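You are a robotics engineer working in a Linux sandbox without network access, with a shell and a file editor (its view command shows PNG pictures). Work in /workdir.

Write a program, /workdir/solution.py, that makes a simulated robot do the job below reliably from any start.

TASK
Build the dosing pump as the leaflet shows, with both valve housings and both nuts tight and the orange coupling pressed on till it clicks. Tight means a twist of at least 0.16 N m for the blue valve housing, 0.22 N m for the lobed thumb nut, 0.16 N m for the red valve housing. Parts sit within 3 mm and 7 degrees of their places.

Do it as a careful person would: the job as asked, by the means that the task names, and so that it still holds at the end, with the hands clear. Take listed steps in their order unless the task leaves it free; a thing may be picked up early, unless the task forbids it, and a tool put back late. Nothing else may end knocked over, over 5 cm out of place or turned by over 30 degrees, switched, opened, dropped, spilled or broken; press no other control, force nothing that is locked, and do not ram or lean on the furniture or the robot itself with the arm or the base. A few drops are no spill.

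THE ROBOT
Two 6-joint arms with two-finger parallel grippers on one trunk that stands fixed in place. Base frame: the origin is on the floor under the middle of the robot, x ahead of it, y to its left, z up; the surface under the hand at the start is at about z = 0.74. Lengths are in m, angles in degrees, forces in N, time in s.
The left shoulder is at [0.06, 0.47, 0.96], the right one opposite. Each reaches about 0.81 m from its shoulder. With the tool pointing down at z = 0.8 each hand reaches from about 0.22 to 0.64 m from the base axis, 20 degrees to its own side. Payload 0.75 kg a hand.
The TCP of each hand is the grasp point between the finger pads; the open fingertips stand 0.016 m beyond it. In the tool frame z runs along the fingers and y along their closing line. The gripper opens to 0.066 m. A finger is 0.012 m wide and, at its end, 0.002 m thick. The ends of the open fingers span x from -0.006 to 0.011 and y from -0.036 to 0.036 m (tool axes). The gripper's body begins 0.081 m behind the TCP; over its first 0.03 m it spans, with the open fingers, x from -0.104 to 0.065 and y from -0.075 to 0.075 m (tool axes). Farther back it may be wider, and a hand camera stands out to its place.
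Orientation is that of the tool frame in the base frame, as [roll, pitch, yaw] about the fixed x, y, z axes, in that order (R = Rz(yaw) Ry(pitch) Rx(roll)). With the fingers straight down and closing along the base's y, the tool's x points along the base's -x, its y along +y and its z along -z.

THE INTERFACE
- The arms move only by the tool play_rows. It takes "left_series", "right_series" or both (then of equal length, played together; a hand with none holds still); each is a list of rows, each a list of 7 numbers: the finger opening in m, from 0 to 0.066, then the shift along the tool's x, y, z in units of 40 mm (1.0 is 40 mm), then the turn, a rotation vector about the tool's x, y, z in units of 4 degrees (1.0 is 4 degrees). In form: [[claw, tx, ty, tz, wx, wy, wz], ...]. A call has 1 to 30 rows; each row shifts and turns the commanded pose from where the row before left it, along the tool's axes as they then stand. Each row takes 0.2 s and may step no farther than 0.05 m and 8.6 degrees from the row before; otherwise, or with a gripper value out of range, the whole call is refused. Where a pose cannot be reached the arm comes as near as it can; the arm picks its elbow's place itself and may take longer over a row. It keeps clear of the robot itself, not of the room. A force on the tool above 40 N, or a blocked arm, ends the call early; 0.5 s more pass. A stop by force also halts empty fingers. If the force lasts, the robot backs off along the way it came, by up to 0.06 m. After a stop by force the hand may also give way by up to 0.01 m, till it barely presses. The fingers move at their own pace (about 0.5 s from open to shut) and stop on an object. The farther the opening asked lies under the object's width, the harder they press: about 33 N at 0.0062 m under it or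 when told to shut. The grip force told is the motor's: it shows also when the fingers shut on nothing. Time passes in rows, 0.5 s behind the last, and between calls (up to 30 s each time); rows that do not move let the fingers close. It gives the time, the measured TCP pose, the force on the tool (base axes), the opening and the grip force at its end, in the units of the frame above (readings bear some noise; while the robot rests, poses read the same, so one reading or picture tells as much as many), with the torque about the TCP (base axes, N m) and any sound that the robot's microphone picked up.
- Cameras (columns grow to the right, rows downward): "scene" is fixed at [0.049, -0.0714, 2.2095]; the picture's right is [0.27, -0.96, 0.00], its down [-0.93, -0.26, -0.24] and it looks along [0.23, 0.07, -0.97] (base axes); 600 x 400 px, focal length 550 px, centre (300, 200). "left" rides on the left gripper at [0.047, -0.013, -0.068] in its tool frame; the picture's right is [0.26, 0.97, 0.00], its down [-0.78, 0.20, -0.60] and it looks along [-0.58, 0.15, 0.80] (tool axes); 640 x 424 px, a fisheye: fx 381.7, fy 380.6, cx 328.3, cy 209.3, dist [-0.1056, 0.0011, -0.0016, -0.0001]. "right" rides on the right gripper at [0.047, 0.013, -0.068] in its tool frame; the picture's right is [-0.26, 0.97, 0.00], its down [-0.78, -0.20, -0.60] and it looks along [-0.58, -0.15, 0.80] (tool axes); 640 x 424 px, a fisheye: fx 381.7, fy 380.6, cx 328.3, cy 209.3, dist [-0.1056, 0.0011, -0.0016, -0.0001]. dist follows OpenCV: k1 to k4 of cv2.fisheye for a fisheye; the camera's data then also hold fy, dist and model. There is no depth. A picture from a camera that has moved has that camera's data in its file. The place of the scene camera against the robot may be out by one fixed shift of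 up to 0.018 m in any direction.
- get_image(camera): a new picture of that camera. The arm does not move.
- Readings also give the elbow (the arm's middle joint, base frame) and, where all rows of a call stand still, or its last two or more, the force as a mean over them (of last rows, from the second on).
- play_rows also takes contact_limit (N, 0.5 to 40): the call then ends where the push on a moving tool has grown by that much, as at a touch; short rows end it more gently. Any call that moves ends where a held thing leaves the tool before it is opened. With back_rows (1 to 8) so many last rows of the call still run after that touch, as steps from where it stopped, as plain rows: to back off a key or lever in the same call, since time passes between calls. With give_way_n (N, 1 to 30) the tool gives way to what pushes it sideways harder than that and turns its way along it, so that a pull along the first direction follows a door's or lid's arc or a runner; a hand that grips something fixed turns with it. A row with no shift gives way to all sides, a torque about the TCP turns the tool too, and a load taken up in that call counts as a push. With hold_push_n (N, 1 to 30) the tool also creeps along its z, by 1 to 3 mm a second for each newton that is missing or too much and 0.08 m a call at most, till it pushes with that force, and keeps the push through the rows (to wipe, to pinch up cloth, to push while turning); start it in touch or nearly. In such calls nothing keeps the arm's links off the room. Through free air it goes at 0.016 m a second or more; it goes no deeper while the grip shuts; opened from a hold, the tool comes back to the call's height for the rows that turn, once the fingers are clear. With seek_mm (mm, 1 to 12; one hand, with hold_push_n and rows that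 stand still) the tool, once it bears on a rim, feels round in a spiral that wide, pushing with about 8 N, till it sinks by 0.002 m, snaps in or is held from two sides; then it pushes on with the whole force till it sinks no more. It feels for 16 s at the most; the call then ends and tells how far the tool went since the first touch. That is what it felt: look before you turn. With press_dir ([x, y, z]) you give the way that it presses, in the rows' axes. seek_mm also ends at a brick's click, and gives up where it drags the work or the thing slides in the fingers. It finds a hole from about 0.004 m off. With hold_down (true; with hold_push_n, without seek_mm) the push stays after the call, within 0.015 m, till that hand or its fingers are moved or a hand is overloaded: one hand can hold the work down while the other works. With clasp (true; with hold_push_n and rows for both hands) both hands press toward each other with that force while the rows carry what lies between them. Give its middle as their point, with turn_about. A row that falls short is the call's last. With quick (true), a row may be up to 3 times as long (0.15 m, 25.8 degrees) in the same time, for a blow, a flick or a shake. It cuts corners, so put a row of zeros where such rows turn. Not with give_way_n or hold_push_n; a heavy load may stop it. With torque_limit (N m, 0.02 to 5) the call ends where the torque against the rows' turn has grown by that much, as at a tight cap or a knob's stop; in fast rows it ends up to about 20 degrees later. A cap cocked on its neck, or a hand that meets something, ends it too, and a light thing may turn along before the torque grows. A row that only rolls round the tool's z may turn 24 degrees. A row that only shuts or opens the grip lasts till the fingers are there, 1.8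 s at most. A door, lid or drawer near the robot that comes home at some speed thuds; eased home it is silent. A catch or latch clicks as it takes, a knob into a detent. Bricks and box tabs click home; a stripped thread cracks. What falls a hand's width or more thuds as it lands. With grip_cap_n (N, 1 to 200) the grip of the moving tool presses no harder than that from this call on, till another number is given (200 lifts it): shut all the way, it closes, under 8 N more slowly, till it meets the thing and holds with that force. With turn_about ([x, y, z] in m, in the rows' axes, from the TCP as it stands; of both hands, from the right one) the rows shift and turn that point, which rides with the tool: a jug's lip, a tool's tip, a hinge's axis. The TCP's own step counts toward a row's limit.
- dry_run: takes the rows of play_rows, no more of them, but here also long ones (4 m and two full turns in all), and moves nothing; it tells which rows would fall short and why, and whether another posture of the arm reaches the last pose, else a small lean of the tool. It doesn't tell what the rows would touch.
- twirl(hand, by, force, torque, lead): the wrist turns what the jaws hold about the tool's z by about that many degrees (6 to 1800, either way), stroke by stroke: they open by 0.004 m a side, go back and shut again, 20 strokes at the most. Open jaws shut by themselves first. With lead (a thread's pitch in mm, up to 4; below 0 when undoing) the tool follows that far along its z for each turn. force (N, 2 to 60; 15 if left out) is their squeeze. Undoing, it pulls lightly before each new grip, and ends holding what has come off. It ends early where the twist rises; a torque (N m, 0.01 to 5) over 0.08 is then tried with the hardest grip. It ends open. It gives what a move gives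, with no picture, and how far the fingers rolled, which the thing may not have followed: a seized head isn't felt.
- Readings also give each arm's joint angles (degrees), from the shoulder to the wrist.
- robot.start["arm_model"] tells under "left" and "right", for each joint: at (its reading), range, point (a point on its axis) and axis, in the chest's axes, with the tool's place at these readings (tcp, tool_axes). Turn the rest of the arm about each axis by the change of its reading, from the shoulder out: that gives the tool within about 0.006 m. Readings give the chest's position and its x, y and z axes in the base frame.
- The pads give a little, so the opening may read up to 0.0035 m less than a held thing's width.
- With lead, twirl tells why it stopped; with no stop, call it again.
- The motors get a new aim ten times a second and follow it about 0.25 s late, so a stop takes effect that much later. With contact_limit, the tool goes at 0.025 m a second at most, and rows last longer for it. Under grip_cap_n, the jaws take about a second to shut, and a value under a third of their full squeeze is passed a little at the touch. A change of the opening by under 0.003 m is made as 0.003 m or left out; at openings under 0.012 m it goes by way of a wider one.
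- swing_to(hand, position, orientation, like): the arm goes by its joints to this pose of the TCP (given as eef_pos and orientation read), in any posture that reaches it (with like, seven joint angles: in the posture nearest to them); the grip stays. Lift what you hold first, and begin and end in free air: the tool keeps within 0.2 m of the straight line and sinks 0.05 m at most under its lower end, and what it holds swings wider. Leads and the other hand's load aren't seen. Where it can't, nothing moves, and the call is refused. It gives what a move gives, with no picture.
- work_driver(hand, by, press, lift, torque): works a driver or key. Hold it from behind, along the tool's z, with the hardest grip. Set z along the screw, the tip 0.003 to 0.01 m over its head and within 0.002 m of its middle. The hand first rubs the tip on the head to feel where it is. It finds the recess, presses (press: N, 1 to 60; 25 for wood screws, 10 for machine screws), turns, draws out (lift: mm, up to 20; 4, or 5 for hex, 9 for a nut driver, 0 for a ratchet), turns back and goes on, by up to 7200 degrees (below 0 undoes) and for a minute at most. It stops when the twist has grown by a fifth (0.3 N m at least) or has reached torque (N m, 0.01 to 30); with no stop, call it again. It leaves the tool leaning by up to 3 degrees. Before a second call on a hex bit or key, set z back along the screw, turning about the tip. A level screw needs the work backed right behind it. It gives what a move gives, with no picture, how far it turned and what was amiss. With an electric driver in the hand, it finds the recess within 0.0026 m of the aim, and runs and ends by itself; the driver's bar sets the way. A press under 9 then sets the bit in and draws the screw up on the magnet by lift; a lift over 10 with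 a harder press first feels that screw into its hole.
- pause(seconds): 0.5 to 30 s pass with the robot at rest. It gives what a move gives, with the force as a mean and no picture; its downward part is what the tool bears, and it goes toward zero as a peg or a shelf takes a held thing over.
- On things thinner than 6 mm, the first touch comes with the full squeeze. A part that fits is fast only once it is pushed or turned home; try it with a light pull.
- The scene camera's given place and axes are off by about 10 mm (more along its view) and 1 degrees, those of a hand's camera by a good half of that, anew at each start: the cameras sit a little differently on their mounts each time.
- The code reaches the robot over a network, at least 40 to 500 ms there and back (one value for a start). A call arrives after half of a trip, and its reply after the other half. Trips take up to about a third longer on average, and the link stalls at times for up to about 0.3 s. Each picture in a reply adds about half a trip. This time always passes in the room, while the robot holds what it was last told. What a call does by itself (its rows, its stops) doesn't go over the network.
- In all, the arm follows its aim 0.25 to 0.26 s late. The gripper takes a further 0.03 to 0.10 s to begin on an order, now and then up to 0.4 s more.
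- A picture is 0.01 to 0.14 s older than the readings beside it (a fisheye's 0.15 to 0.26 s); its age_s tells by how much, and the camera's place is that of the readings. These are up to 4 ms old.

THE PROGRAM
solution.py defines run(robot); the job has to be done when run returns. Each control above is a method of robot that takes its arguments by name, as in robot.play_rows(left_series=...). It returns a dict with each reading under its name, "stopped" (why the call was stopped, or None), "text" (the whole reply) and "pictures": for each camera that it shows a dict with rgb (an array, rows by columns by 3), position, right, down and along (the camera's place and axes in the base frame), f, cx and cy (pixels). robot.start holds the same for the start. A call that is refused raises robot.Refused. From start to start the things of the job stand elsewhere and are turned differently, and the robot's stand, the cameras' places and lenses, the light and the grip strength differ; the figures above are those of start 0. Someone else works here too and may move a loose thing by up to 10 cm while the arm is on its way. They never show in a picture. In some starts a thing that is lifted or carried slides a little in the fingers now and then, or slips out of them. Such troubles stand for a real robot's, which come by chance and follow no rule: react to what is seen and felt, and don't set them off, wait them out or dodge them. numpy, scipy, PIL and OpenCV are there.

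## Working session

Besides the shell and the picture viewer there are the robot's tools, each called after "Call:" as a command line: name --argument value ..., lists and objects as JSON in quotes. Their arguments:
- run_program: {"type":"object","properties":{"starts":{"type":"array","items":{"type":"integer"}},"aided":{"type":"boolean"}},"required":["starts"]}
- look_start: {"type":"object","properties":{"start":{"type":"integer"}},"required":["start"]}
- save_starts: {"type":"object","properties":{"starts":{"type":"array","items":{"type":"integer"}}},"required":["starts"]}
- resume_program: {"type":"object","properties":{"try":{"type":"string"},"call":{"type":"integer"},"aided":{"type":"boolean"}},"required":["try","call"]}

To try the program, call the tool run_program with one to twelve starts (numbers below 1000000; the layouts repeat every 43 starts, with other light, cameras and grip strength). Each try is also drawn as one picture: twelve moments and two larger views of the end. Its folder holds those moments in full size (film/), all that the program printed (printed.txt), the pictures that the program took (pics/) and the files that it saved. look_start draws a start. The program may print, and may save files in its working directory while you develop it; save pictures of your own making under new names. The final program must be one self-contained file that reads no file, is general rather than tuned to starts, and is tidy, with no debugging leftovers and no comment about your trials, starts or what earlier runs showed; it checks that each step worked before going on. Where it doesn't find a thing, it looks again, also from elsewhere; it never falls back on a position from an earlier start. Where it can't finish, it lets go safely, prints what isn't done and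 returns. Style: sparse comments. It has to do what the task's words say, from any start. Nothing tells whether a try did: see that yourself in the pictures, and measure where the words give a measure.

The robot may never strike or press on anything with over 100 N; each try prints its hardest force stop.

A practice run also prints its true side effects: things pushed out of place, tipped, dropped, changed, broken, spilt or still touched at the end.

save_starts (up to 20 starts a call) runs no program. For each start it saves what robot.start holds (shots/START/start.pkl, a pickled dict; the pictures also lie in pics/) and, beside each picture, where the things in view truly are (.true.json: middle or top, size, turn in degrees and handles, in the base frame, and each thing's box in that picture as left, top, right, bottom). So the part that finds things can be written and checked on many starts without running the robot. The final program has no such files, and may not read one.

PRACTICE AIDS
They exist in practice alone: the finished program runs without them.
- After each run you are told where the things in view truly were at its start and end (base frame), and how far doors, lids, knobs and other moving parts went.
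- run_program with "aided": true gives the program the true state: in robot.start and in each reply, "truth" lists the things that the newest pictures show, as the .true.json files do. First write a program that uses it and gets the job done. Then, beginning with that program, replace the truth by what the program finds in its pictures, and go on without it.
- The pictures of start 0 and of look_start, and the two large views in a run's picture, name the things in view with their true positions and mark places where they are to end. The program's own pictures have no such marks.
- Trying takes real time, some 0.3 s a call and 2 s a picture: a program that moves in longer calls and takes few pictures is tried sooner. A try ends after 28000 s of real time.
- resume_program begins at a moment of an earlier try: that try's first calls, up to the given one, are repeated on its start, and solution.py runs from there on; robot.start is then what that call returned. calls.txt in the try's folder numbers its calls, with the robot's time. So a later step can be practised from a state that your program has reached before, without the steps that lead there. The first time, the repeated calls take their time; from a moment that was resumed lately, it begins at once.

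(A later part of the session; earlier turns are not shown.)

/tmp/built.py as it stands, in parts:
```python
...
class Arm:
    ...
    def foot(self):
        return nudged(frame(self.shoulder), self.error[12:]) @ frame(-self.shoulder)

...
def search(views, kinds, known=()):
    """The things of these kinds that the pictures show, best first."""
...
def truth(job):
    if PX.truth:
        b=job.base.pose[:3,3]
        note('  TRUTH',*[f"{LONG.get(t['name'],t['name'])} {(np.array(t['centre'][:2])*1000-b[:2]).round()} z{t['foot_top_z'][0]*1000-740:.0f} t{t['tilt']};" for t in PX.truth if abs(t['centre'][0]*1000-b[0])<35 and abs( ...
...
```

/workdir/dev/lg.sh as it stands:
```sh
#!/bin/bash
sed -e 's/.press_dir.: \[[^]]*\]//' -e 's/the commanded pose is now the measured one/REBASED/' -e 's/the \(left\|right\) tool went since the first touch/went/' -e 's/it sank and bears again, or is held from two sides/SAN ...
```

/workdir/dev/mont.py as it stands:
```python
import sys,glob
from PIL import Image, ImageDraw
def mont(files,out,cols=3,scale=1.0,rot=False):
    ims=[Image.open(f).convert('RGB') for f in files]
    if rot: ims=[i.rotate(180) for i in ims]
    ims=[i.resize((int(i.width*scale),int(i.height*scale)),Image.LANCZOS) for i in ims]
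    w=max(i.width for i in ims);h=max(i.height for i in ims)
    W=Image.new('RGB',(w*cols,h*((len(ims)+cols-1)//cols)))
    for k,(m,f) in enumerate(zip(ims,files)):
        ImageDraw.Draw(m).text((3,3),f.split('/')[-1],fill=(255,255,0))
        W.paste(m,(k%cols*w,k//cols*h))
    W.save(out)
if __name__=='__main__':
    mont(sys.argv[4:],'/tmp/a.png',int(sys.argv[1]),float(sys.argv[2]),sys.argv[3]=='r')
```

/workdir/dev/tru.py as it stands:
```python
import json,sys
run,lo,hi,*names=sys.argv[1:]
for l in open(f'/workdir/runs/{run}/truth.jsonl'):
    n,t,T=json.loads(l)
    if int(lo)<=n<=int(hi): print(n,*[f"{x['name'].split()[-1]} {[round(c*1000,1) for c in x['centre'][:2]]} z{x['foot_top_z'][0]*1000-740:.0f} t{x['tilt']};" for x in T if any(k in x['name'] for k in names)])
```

```bash
cd /workdir; seg(){ dev/lg.sh $1 ${4:-210} | awk -v a=$2 -v b=$3 '$1>=a && $1<=b' | grep -v "base support" | sed -e 's/  */ /g'; }; echo 87; seg 046_start87 925 962; echo; seg 046_start87 1240 1271; echo 93; seg 046_start93 940 977; echo 99;  seg 046_start99 838 874
```

```text
87
 926 look nut support 0.57 patch 0.84 [0. 0.9] tilt 22 [ 28. 48. 68. 5. 41. -12.]
 932 approach 7 [ 1.2 -0.9 0.2 -0.1 -0.1 -0.1]
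 934 shut 32.4 32.9 support 0.51 [-1.1 0.9] [ 0.7 0.5 11.2]
 937 hold 32.4 n 186 support 0.90 fav 0.33 [-0.1 0.8 0.1] [-0. -0.2 0. ] est lean 0.4 foot [ 585. -170.3 763.5]
 937 short 0
 940 hold 32.4 n 186 support 0.82 fav 0.33 [-0.1 0.8 0.1] [-0. -0. 0.] est lean 0.5 foot [513.8 -41.5 907.5]
 948 approach True 9 off [-0.9 1.2 1.3] tilt [ 0.5 -0.1 -0. ] F [-4.8 -2.2 1.2] t 1376.3
 949 stroke 75 [ -7.4 -11.1 5.6] [ 0.09 -0.07 0.06] 32.4
 949 started off [8. 0.9 1.2] tilt [ 2. -1.4 -74.9] F [ -7.4 -11.1 5.6] t 1379.4
 950 tug off [7.1 0.9 1.3] tilt [ 1.6 -1.3 -75.2] F [-6.7 -9.2 1.2] t 1380.8
 953 >> {} heard: thud
 955 gauge nut support 0.12 [ 0.3 0.2 -0. ] z 146.0 own 0.00
 959 gauge nut support 0.16 [ 0.1 -0.1 4.7] z 150.8 own 0.00
 962 gauge nut support 0.20 [ 0.1 -0.1 -2.1] z 144.0 own 0.00
 962 TROUBLE the nut is not in its place

1240 shut 32.4 32.8 support 0.45 [ 0.1 -0.2] [4.2 0.5 9.6]
1243 hold 32.4 n 120 support 0.97 fav 0.33 [ 0. 0.3 -0. ] [-0. 0.1 0. ] est lean 90.5 foot [389.8 304.9 784. ]
1243 short 0
1246 hold 32.4 n 120 support 0.93 fav 0.33 [ 0. 0.2 -0. ] [-0. 0.1 0. ] est lean 1.1 foot [519.5 53.6 920.1]
1252 hold 32.4 n 120 support 0.92 fav 0.33 [-0. 0.2 0. ] [-0. 0. 0.] est lean 0.3 foot [519.7 53.3 911. ]
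1255 approach True 4 off [ 0.5 -0.5 5.3] tilt [-0.1 0.1 -0.2] F [-0.7 1.5 1. ] t 1857.2
1256 press off [ 1.8 -0.2 0.8] tilt [-0.2 -0.4 0. ] F [-1.3 -0.2 5.9] t 1858.9
1257 hold 32.4 n 120 support 0.94 fav 0.33 [-0. 0.2 0. ] [-0. 0. 0.] est lean 0.6 foot [523.8 53.1 888.5]
1258 stroke 121 [-10.9 1.5 3.5] [-0.07 -0.06 0.17] 32.4
1258 started off [ -3.9 -10.7 -9.3] tilt [ -1.5 -1.4 -120.5] F [-10.9 1.5 3.5] t 1864.2
1259 tug off [ -4. -10.6 -9.2] tilt [ -1.3 -1.2 -120.7] F [-11.4 0.3 0.8] t 1865.7
1261 >> {} heard: thud
1262 >> {} heard: thud
1264 gauge nut support 0.15 [-0.1 -0.1 -0. ] z 145.9 own 0.02
1268 gauge nut support 0.24 [ 0.2 -0. 2.9] z 148.8 own 0.02
1271 gauge nut support 0.14 [-0.4 -0.2 2.4] z 148.3 own 0.00
1271 TROUBLE the nut is not in its place
93
 945 look nut support 0.54 patch 0.88 [-0. -0.1] tilt 8 [ 25. 25. 107. 2. 41. 1.]
 949 approach 5 [ 0.2 0.1 -0.6 -0.1 -0.1 0.3]
 951 shut 32.4 33.0 support 0.50 [-0.5 1. ] [ 0.9 0.4 12.2]
 954 hold 32.4 n 165 support 0.87 fav 0.33 [ 0. 0. -0.1] [-0. -0. -0.] est lean 0.3 foot [ 443.8 -280.1 767. ]
 954 short 0
 957 hold 32.4 n 165 support 0.80 fav 0.33 [ 0. -0. 0.] [-0. 0. -0.] est lean 0.7 foot [458.4 -73.7 912.5]
 963 approach True 7 off [0.1 0.3 2.1] tilt [ 0.1 -0.1 0.3] F [4.8 5.8 6.4] t 1338.3
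 964 stroke 160 [-5.8 -9.6 5.6] [-0.06 -0.06 0.03] 32.4
 964 started off [ 6.4 -2. 2.1] tilt [ 1.9 0.3 -159.6] F [-5.8 -9.6 5.6] t 1343.5
 965 tug off [ 6.2 -1.9 2.2] tilt [ 1.7 0.1 -159.8] F [-7.2 -8.4 2. ] t 1344.9
 968 >> {} heard: thud, thud
 969 >> {} heard: thud, thud, thud
 970 gauge nut support 0.24 [-1.3 -0.1 -1.3] z 144.6 own 0.02
 974 gauge nut support 0.27 [ 0. 0.3 -0.3] z 145.5 own 0.00
 977 gauge nut support 0.12 [-0. 0. -2.1] z 143.6 own 0.00
 977 TROUBLE the nut is not in its place
99
 841 approach 5 [ 0.6 0.9 -0.3 0.1 -0.1 -0. ]
 843 shut 32.6 32.7 support 0.60 [-1.2 0.1] [ 1.4 0.5 11.8]
 846 hold 32.6 n 113 support 0.88 fav 0.33 [ 0. 0.8 -0.1] [ 0. -0. 0.] est lean 0.2 foot [ 365.1 -355.7 767.3]
 846 short 0
 849 hold 32.6 n 113 support 0.65 fav 0.33 [0.1 0.7 0.4] [0. 0. 0.] est lean 1.1 foot [430.5 -52.5 909.8]
 853 approach True 5 off [-1. 0. 3.2] tilt [ 0. -0.2 0.1] F [2.7 2.8 2. ] t 1495.6
 854 press off [0.3 1.4 1.3] tilt [ 0.6 -0.6 0.1] F [ 2.3 3.5 12. ] t 1497.5
 855 hold 32.6 n 113 support 0.69 fav 0.33 [ 0. 0.7 -0. ] [ 0. -0.1 0. ] est lean 0.8 foot [427.8 -50.1 888.6]
 856 >> {'torque_limit': 0.25, 'hold_push_n': 3, } stop24: the force on the tool passed its limit at 40 N (the readings are from after the stop); REBASED
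 856 stroke 169 [5.4 6.8 3.4] [-0.01 0.12 -0.03] 32.6
 858 tighten 173.4 [9. 9.8 1.3] [-0.04 0.09 0.01] 32.6
 859 tighten 178.1 [9.6 9.1 2.1] [-0.04 0.03 0.01] 32.6
 860 tighten 182.9 [ 4.8 5. -0.2] [ 0.11 -0.08 0. ] 32.6
 861 tighten 187.6 [ 4.9 3.9 -0.6] [ 0.16 -0.1 0.02] 32.6
 862 tighten 192.3 [ 4.7 5. -0.8] [ 0.09 -0.08 0.01] 32.6
 862 started off [ 1.4 -2.5 1. ] tilt [ 0.9 0.6 167.8] F [ 4.7 5. -0.8] t 1513.1
 863 tug off [ 1.4 -2.7 1.8] tilt [ 0.9 0.6 167.8] F [ 1. 2. -4.4] t 1514.8
 865 >> {} heard: thud
 866 >> {} heard: thud
 867 gauge nut support 0.20 [-0.4 -0.5 -2.8] z 142.9 own 0.02
 871 gauge nut support 0.19 [ 0.6 0.5 -2.2] z 143.5 own 0.00
 874 gauge nut support 0.14 [ 0.1 0. -1.7] z 143.9 own 0.00
 874 TROUBLE the nut is not in its place
```

```bash
cd /workdir; cat > dev/t_nut.py <<'E'
import glob,re,sys
for d in sorted(sum([glob.glob(f'/workdir/runs/{p}_start*') for p in sys.argv[1:]],[])):
    L=[re.sub(r' +',' ',l.strip()) for l in open(d+'/log.txt')]
    for i,l in enumerate(L):
        if ' MOVE nut' not in l: continue
        out=[]; res='?'
        for m in L[i+1:i+70]:
            if ' MOVE ' in m or 'RELAY' in m: break
            o=re.search(r'(approach|press|seek|started) (?:\w+ \d+ )?off \[ ?([^\]]*)\] tilt \[ ?(\S+) (\S+) [^\]]*\] F \[.* (\S+) ?\]',m)
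            if o: out.append(f'{o[1][:2]}({o[2].strip()})F{float(o[5]):.0f}')
            o=re.search(r'gauge nut.* z (\S+)(?: own (\S+))?',m)
            if o: res=f'z{o[1]} own {o[2]}'; break
            if 'TROUBLE' in m: res=m[13:50]; break
        print(d.split('/')[-1].replace('_start','/'),l.split()[0],l.split()[3][0],*out,res)
E
python3 dev/t_nut.py 039 041 046
```

```text
039/8 912 r ap(0.7 0.4 5.)F2 pr(0.4 2.9 1.7)F13 pr(-0.5 1.9 1.7)F-0 se(1.9 -0.5 -8.8)F2 z143.2 own 0.70
039/9 923 r ap(0.1 -0.4 4.6)F1 pr(1.1 0.6 0.4)F16 z153.4 own 0.82
039/9 1030 r ap(-0.2 -0. 5.1)F2 pr(0.2 0.9 0.4)F8 z144.4 own 0.83
041/47 743 r ap(-0.2 -0.3 4.7)F-0 pr(-0.6 0. 3.2)F1 ap(-0. -0.6 5.1)F2 pr(-0.7 0.1 -0.3)F14 z143.0 own 0.84
041/47 911 r ap(0.5 0.9 4.9)F-0 pr(0.6 0.9 -0.2)F5 z146.4 own 0.87
041/50 839 r ap(-0.2 -0.3 5.3)F2 pr(0.6 -0.2 0.2)F14 z144.2 own 0.82
041/50 952 l ap(-0.1 -0.1 4.7)F2 pr(1.4 -0.5 -1.7)F12 z145.6 own 0.88
041/51 840 r ap(0.3 0.5 5.3)F1 pr(1.6 1.6 2.4)F12 z143.0 own 0.84
041/51 916 r ap(-0.8 -0.4 2.4)F-1 z146.9 own 0.88
041/54 886 r ap(-0.6 0.7 3.)F2 pr(0. 0.1 0.1)F5 z151.5 own 0.79
041/54 1076 l ap(-0.2 0.4 2.8)F0 pr(-0.7 -0.1 0.4)F15 z145.2 own 0.84
041/58 815 r ap(0.2 -0.4 2.3)F1 z143.2 own 0.83
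041/58 923 r ap(0.6 0.2 3.4)F2 pr(0.1 2.4 0.3)F13 z142.5 own 0.84
041/59 799 r ap(0. -0. 3.8)F1 pr(2.4 1.8 1.4)F17 z143.0 own 0.02
041/59 864 r ap(-0.2 -0.1 5.6)F3 pr(0.9 0.8 1.4)F13 z142.9 own 0.01
041/59 903 r ap(0.2 -0.5 4.7)F1 pr(1.8 -0.1 -0.)F16 z145.4 own 0.85
041/60 994 l ap(-0.9 -0.1 5.5)F1 pr(-0.5 0.2 0.8)F14 z146.6 own 0.86
041/60 1105 r ap(0.6 -0.4 5.2)F2 pr(0.3 0.3 1.4)F12 z144.3 own 0.88
041/61 795 l ap(-0.2 -0.2 5.1)F1 pr(0.2 -0.1 -0.2)F14 z144.5 own 0.84
041/61 904 r ap(-0.8 0.2 2.6)F2 pr(-0.8 1.4 0.3)F14 z143.6 own 0.86
041/62 843 r ap(0.5 0.1 5.3)F2 pr(1. 0.5 0.1)F14 z143.2 own 0.83
041/62 946 r he nut is no longer there
041/62 954 r ap(-0. 0.3 5.3)F2 pr(1.6 0.4 -0.3)F13 z146.1 own 0.85
046/100 850 r ap(-0. -0.4 5.2)F2 pr(0.6 -0. 2.1)F9 st(-0.1 -0.1 0.5)F6 z147.5 own 0.78
046/100 960 r ap(0.1 0.1 1.9)F5 st(-0.8 0.8 1.)F4 z145.2 own 0.86
046/105 873 r ap(-0. 0. 5.3)F2 pr(-0.6 1.6 1.1)F15 st(0.7 -0.5 -4.1)F6 z147.9 own 0.84
046/105 989 r ap(0.2 0.8 2.2)F2 st(2.3 -2. -0.4)F5 z146.3 own 0.80
046/87 923 r ap(-0.9 1.2 1.3)F1 st(8. 0.9 1.2)F6 z146.0 own 0.00
046/87 980 r ap(-1. -0. 3.2)F-1 pr(1.6 1.9 1.4)F9 ap(-1. 0.3 3.3)F1 pr(1. 3.3 0.9)F14 ap(1.8 0.2 2.5)F2 pr(3.5 1.3 0.7)F13 ap(0.8 0.8 3.4)F-2 pr(3.5 3.1 -0.8)F13 ap(-1.1 -1. 5.1)F2 pr(0.1 0.1 -1.6)F7 st(3.8 -2.2 -1.6)F8 z146.2 own 0.88
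046/87 1227 l ap(0.5 -0.5 5.3)F1 pr(1.8 -0.2 0.8)F6 st(-3.9 -10.7 -9.3)F4 z145.9 own 0.02
046/88 791 r ap(0.3 0.3 3.5)F1 pr(-0.4 -0.1 1.2)F5 st(1.5 -1.2 -2.)F5 z146.6 own 0.83
046/88 926 r ap(0.6 -0.8 4.8)F0 pr(-0.1 -0.2 -0.5)F17 st(0.9 -0.4 -1.7)F4 z146.9 own 0.85
046/93 939 r ap(0.1 0.3 2.1)F6 st(6.4 -2. 2.1)F6 z144.6 own 0.02
046/93 1113 r ap(-0.1 -1.1 4.3)F1 pr(1. -0.5 1.5)F13 st(0.9 -0.2 -1.1)F9 z146.1 own 0.81
046/94 875 r ap(-0.3 1.1 4.2)F2 pr(1.5 3.2 1.6)F9 ap(-0.4 0.4 5.)F1 pr(2. 1.7 1.8)F12 ap(1.4 -0. 2.6)F1 pr(1.9 0.2 1.7)F9 st(4.8 -3.1 2.)F4 z146.4 own 0.88
046/94 1098 l ap(0.4 0.9 4.1)F1 pr(-0.2 -0.3 -1.7)F15 st(-0.1 -1. -2.)F5 z145.6 own 0.84
046/96 837 r ap(-0.4 -0.4 2.5)F3 pr(0.4 -0.4 1.5)F12 st(-0.3 1.4 -0.)F5 z143.5 own 0.86
046/96 947 r ap(0.2 -0.6 2.)F1 st(1. 0.4 -0.3)F10 z143.5 own 0.84
046/99 831 r ap(-1. 0. 3.2)F2 pr(0.3 1.4 1.3)F12 st(1.4 -2.5 1.)F-1 z142.9 own 0.02
046/99 1010 r ap(0.1 -0.1 5.5)F2 pr(0.1 -0.6 0.7)F16 st(1.1 -0.5 -1.8)F10 z145.7 own 0.82
```

```bash
cd /workdir; head -c 700 runs/046_start99/truth.jsonl; echo; cat > dev/t_nut2.py <<'E'
import glob,re,sys,json,numpy as np
np.set_printoptions(precision=1,suppress=True)
for d in sorted(sum([glob.glob(f'/workdir/runs/{p}_start*') for p in sys.argv[1:]],[])):
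    L=[re.sub(r' +',' ',l.strip()) for l in open(d+'/log.txt')]
    T={t[0]:t[2] for t in map(json.loads,open(d+'/truth.jsonl'))}
    for i,l in enumerate(L):
        if ' MOVE nut' not in l: continue
        out=[]
        for m in L[i+1:i+70]:
            if ' MOVE ' in m or 'RELAY' in m or 'TROUBLE' in m: break
            n=int(m.split()[0])
            o=re.search(r'(press) off \[ ?([^\]]*)\]',m)
            if o: out.append(f'pr({o[2].strip()})')
            if ' hold ' in m and T.get(n):
                nuts=[t for t in T[n] if t['name']=='lobed thumb nut' and t['centre'][2]>0.86]; sp=[t for t in T[n] if t['name']=='brass spacer' and t['centre'][2]>0.86]
                y=re.search(r'fav \S+ \[ ?\S+ (\S+)',m)[1]; foot=np.array(re.search(r'foot \[(.*)\]',m)[1].split(),float)
                if nuts and sp:
                    a=min(nuts,key=lambda t:np.hypot(*(np.array(t['centre'][:2])*1000-foot[:2]))); b=min(sp,key=lambda t:np.hypot(*(np.array(t['centre'][:2])*1000-foot[:2])))
                    g=(np.array(a['centre'])-b['centre'])*1000
                    if abs(g[:2]).max()<20: out.append(f"T[{g[0]:.0f} {g[1]:.0f} z{a['foot_top_z'][0]*1000-740:.0f} t{a['tilt']} y{y}]")
            o=re.search(r'gauge nut.* own (\S+)',m)
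            if o: out.append('own '+o[1]); break
        print(d.split('/')[-1].replace('_start','/'),l.split()[0],*[o for o in out if not re.search(r'z1[6-9]',o)])
E
python3 dev/t_nut2.py 041 046
```

```text
[4, 9.0, [{"name": "valve seat", "centre": [0.465, 0.427, 0.75], "size": [0.024, 0.024, 0.02], "yaw": -167.0, "tilt": 0, "foot_top_z": [0.74, 0.76]}, {"name": "valve ball", "centre": [0.386, 0.394, 0.748], "size": [0.016, 0.016, 0.016], "yaw": 34.0, "tilt": 0, "foot_top_z": [0.74, 0.756]}, {"name": "ball cage", "centre": [0.252, 0.079, 0.751], "size": [0.024, 0.024, 0.023], "yaw": 9.0, "tilt": 0, "foot_top_z": [0.74, 0.763]}, {"name": "brass spacer", "centre": [0.42, -0.28, 0.745], "size": [0.02, 0.02, 0.011], "yaw": -16.0, "tilt": 0, "foot_top_z": [0.74, 0.751]}, {"name": "valve seat", "centre": [0.515, -0.124, 0.75], "size": [0.024, 0.024, 0.02], "yaw": 116.0, "tilt": 0, "foot_top_z": [0.7
041/47 743 pr(-0.6 0. 3.2) pr(-0.7 0.1 -0.3) own 0.84
041/47 911 T[0 -2 z158 t2 y-0.] pr(0.6 0.9 -0.2) T[1 0 z146 t0 y-0.] own 0.87
041/50 839 pr(0.6 -0.2 0.2) own 0.82
041/50 952 pr(1.4 -0.5 -1.7) T[0 0 z146 t0 y0.2] own 0.88
041/51 840 pr(1.6 1.6 2.4) T[1 3 z148 t0 y0.] own 0.84
041/51 916 T[0 1 z145 t0 y-0.] own 0.88
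041/54 886 T[1 -4 z156 t1 y-0.] pr(0. 0.1 0.1) T[0 0 z146 t0 y0.] own 0.79
041/54 1076 T[-1 0 z140 t0 y0.] pr(-0.7 -0.1 0.4) own 0.84
041/58 815 own 0.83
041/58 923 T[0 0 z142 t0 y0.] pr(0.1 2.4 0.3) T[0 0 z146 t0 y0.1] own 0.84
041/59 799 pr(2.4 1.8 1.4) own 0.02
041/59 864 pr(0.9 0.8 1.4) own 0.01
041/59 903 pr(1.8 -0.1 -0.) T[0 0 z146 t0 y0.4] own 0.85
041/60 994 pr(-0.5 0.2 0.8) T[-1 0 z146 t0 y-0.] own 0.86
041/60 1105 pr(0.3 0.3 1.4) T[0 0 z146 t0 y0.1] own 0.88
041/61 795 pr(0.2 -0.1 -0.2) T[0 -1 z146 t0 y-0.] own 0.84
041/61 904 pr(-0.8 1.4 0.3) own 0.86
041/62 843 pr(1. 0.5 0.1) T[0 1 z146 t0 y0.] own 0.83
041/62 946
041/62 954 T[0 0 z140 t0 y0.] pr(1.6 0.4 -0.3) own 0.85
046/100 850 pr(0.6 -0. 2.1) own 0.78
046/100 960 own 0.86
046/105 873 pr(-0.6 1.6 1.1) T[0 1 z146 t0 y0.3] own 0.84
046/105 989 own 0.80
046/87 923 own 0.00
046/87 980 pr(1.6 1.9 1.4) pr(1. 3.3 0.9) pr(3.5 1.3 0.7) pr(3.5 3.1 -0.8) pr(0.1 0.1 -1.6) T[0 0 z146 t5 y-0.] own 0.88
046/87 1227 T[0 0 z141 t0 y0.3] pr(1.8 -0.2 0.8) own 0.02
046/88 791 pr(-0.4 -0.1 1.2) T[1 0 z146 t0 y0.4] own 0.83
046/88 926 pr(-0.1 -0.2 -0.5) T[1 0 z146 t0 y0.7] own 0.85
046/93 939 own 0.02
046/93 1113 pr(1. -0.5 1.5) T[0 0 z146 t4 y0.1] own 0.81
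046/94 875 pr(1.5 3.2 1.6) pr(2. 1.7 1.8) pr(1.9 0.2 1.7) T[2 4 z148 t0 y0.5] own 0.88
046/94 1098 pr(-0.2 -0.3 -1.7) own 0.84
046/96 837 pr(0.4 -0.4 1.5) own 0.86
046/96 947 own 0.84
046/99 831 pr(0.3 1.4 1.3) own 0.02
046/99 1010 pr(0.1 -0.6 0.7) T[1 1 z146 t0 y0.2] own 0.82
```

```bash
cd /workdir; dev/lg.sh 046_start94 200 | awk '$1>=875 && $1<=916' | sed -e 's/  */ /g'; ls runs/046_start94/o_0{88,89,90,91}*; python3 dev/mont.py 3 1 n runs/046_start94/o_091*_{base,in}.jpg runs/046_start87/o_0940*.jpg runs/046_start93/o_0957*.jpg runs/046_start99/o_0849*.jpg runs/046_start99/o_0855*.jpg runs/046_start87/o_1257*
```

```text
 875 base support 0.59 n 637 [-0.4 -0.6 -0. ] z 0.6 yaw -0.7
 875 gauge spacer support 0.64 [ 0.1 -0.4 -0.5] z 127.5 own 0.67
 875 TRUTH seat [ -7. -101.] z33 t0; ball [ -7. -101.] z46 t14; cage [ -7. -102.] z50 t0; spacer [ -6. -48.] z128 t0; seat [ -4. 102.] z33 t0; ball [ -4. 102.] z47 t12; cage [ -4. 102.] z50 t0; s
 875 CHECKPOINT spacer t 1347.3 clock 18:21:54 cpu 144
 875 MOVE nut right cost 4.8 at [ 593. -353. 752.] to [484. -49. 887.]
 881 look nut support 0.67 patch 0.85 [0. 0.5] tilt 22 [12. 36. 91. 1. 32. -1.]
 885 approach 5 [-0.2 -0.2 0.3 0.1 -0. -0.1]
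 887 shut 32.4 33.3 support 0.62 [-0.9 1.9] [ 1.9 0.5 11.2]
 889 hold 32.4 n 140 support 0.94 fav 0.33 [-0. 0.5 0. ] [-0. 0. 0.] est lean 0.1 foot [ 591.4 -351.8 763.8]
 889 short 0
 892 hold 32.4 n 140 support 0.81 fav 0.33 [-0. 0.5 0. ] [ 0. -0.1 -0. ] est lean 1.4 foot [486.2 -49.5 913.7]
 892 base support 0.72 n 183 [-0.3 -0.4 -0.4] z 0.2 yaw -1.2
 896 approach True 5 off [-0.3 1.1 4.2] tilt [-0.1 0. 0.2] F [1. 1.8 1.7] t 1381.7
 897 press off [1.5 3.2 1.6] tilt [ 0.8 -0.5 0. ] F [-1.7 -2.8 9.4] t 1383.3
 900 hold 32.4 n 140 support 0.84 fav 0.33 [-0. 0.5 -0. ] [ 0. -0. -0.] est lean 0.5 foot [483.9 -45.6 902.7]
 900 base support 0.71 n 250 [ 0.1 0.5 -0.1] z 0.2 yaw -0.9
 904 approach True 5 off [-0.4 0.4 5. ] tilt [ 0.1 0. -0.1] F [-4.7 -2.6 0.9] t 1391.9
 905 press off [2. 1.7 1.8] tilt [ 0.8 -0.4 -0.3] F [ 2.3 0.1 12.2] t 1393.6
 908 hold 32.4 n 140 support 0.82 fav 0.33 [0. 0.5 0. ] [ 0. -0. -0.] est lean 0.6 foot [484.8 -46.4 902.3]
 908 base support 0.70 n 276 [-0.3 0.4 -0. ] z 0.2 yaw -1.0
 912 approach True 5 off [ 1.4 -0. 2.6] tilt [ 0.1 -0.1 0.2] F [3.2 2.1 1.4] t 1402.0
 913 press off [1.9 0.2 1.7] tilt [ 0.4 -0.1 -0.1] F [2.7 2.8 8.8] t 1403.5
 914 hold 32.4 n 140 support 0.86 fav 0.33 [ 0. 0.5 -0. ] [ 0. -0. -0.] est lean 0.4 foot [484.3 -46.5 888.5]
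 915 stroke 130 [ -5.4 -10.5 3.7] [ 0.06 -0.05 0.05] 32.4
 915 started off [ 4.8 -3.1 2. ] tilt [ 1.9 -1.5 -129.7] F [ -5.4 -10.5 3.7] t 1409.0
 916 tug off [ 4.4 -2.5 2. ] tilt [ 1.7 -1.6 -129.9] F [-5.5 -9.8 1.6] t 1410.5
runs/046_start94/o_0887_shut.jpg
runs/046_start94/o_0892_base.jpg
runs/046_start94/o_0900_base.jpg
runs/046_start94/o_0908_base.jpg
runs/046_start94/o_0914_in.jpgTraceback (most recent call last):
  File "/workdir/dev/mont.py", line 14, in <module>
    mont(sys.argv[4:],'/tmp/a.png',int(sys.argv[1]),float(sys.argv[2]),sys.argv[3]=='r')
    ~~~~^^^^^^^^^^^^^^^^^^^^^^^^^^^^^^^^^^^^^^^^^^^^^^^^^^^^^^^^^^^^^^^^^^^^^^^^^^^^^^^^
  File "/workdir/dev/mont.py", line 4, in mont
    ims=[Image.open(f).convert('RGB') for f in files]
         ~~~~~~~~~~^^^
    fp = builtins.open(filename, "rb")
FileNotFoundError: [Errno 2] No such file or directory: 'runs/046_start94/o_091*_base.jpg'
```

View /tmp/a.png

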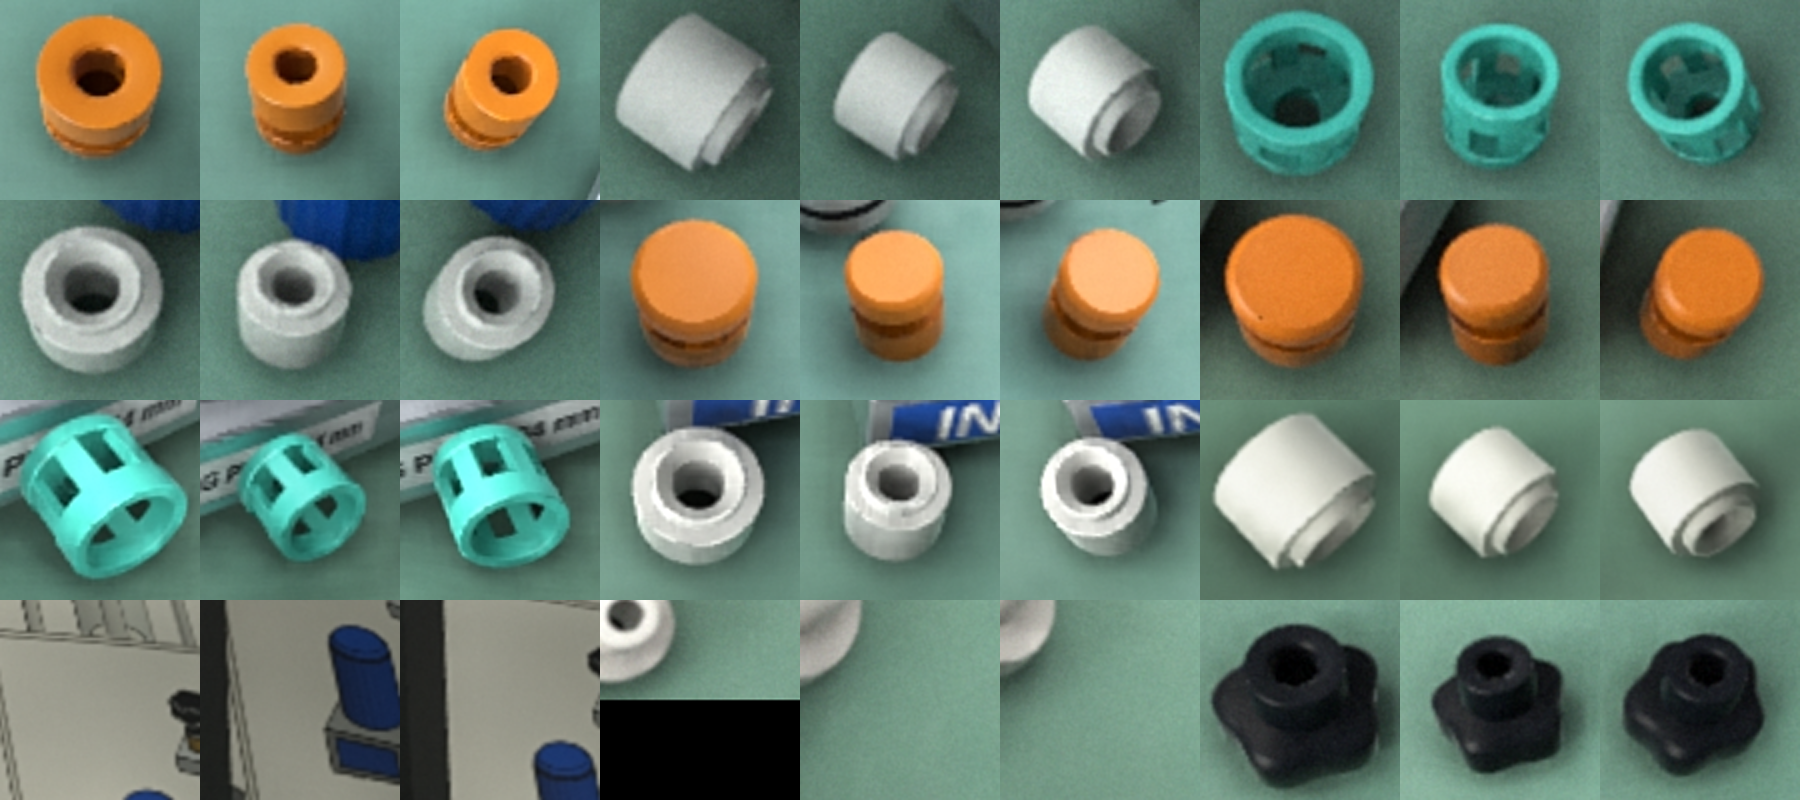

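```bash
cd /workdir; python3 dev/mont.py 3 1 n runs/046_start94/o_0887_shut.jpg runs/046_start94/o_0908_base.jpg runs/046_start94/o_0914_in.jpg runs/046_start93/o_0957*.jpg runs/046_start99/o_0855*.jpg runs/046_start87/o_1257*; python3 dev/tru.py 046_start94 880 920 nut spacer | cut -c1-250
```

```text
881 spacer [478.0, -49.0] z128 t0; spacer [479.0, 47.0] z128 t0; nut [589.0, -352.0] z0 t0;
887 spacer [478.0, -49.0] z128 t0; spacer [479.0, 47.0] z128 t0; nut [588.0, -350.0] z0 t0;
889 spacer [478.0, -49.0] z128 t0; spacer [479.0, 47.0] z128 t0; nut [587.0, -351.0] z24 t0;
892 spacer [478.0, -49.0] z128 t0; spacer [479.0, 47.0] z128 t0; nut [482.0, -48.0] z173 t1;
900 spacer [478.0, -49.0] z128 t0; spacer [479.0, 47.0] z128 t0; nut [479.0, -44.0] z162 t0;
908 spacer [478.0, -49.0] z128 t0; spacer [479.0, 47.0] z128 t0; nut [480.0, -45.0] z162 t0;
914 spacer [478.0, -49.0] z128 t0; spacer [479.0, 47.0] z128 t0; nut [480.0, -45.0] z148 t0;
```

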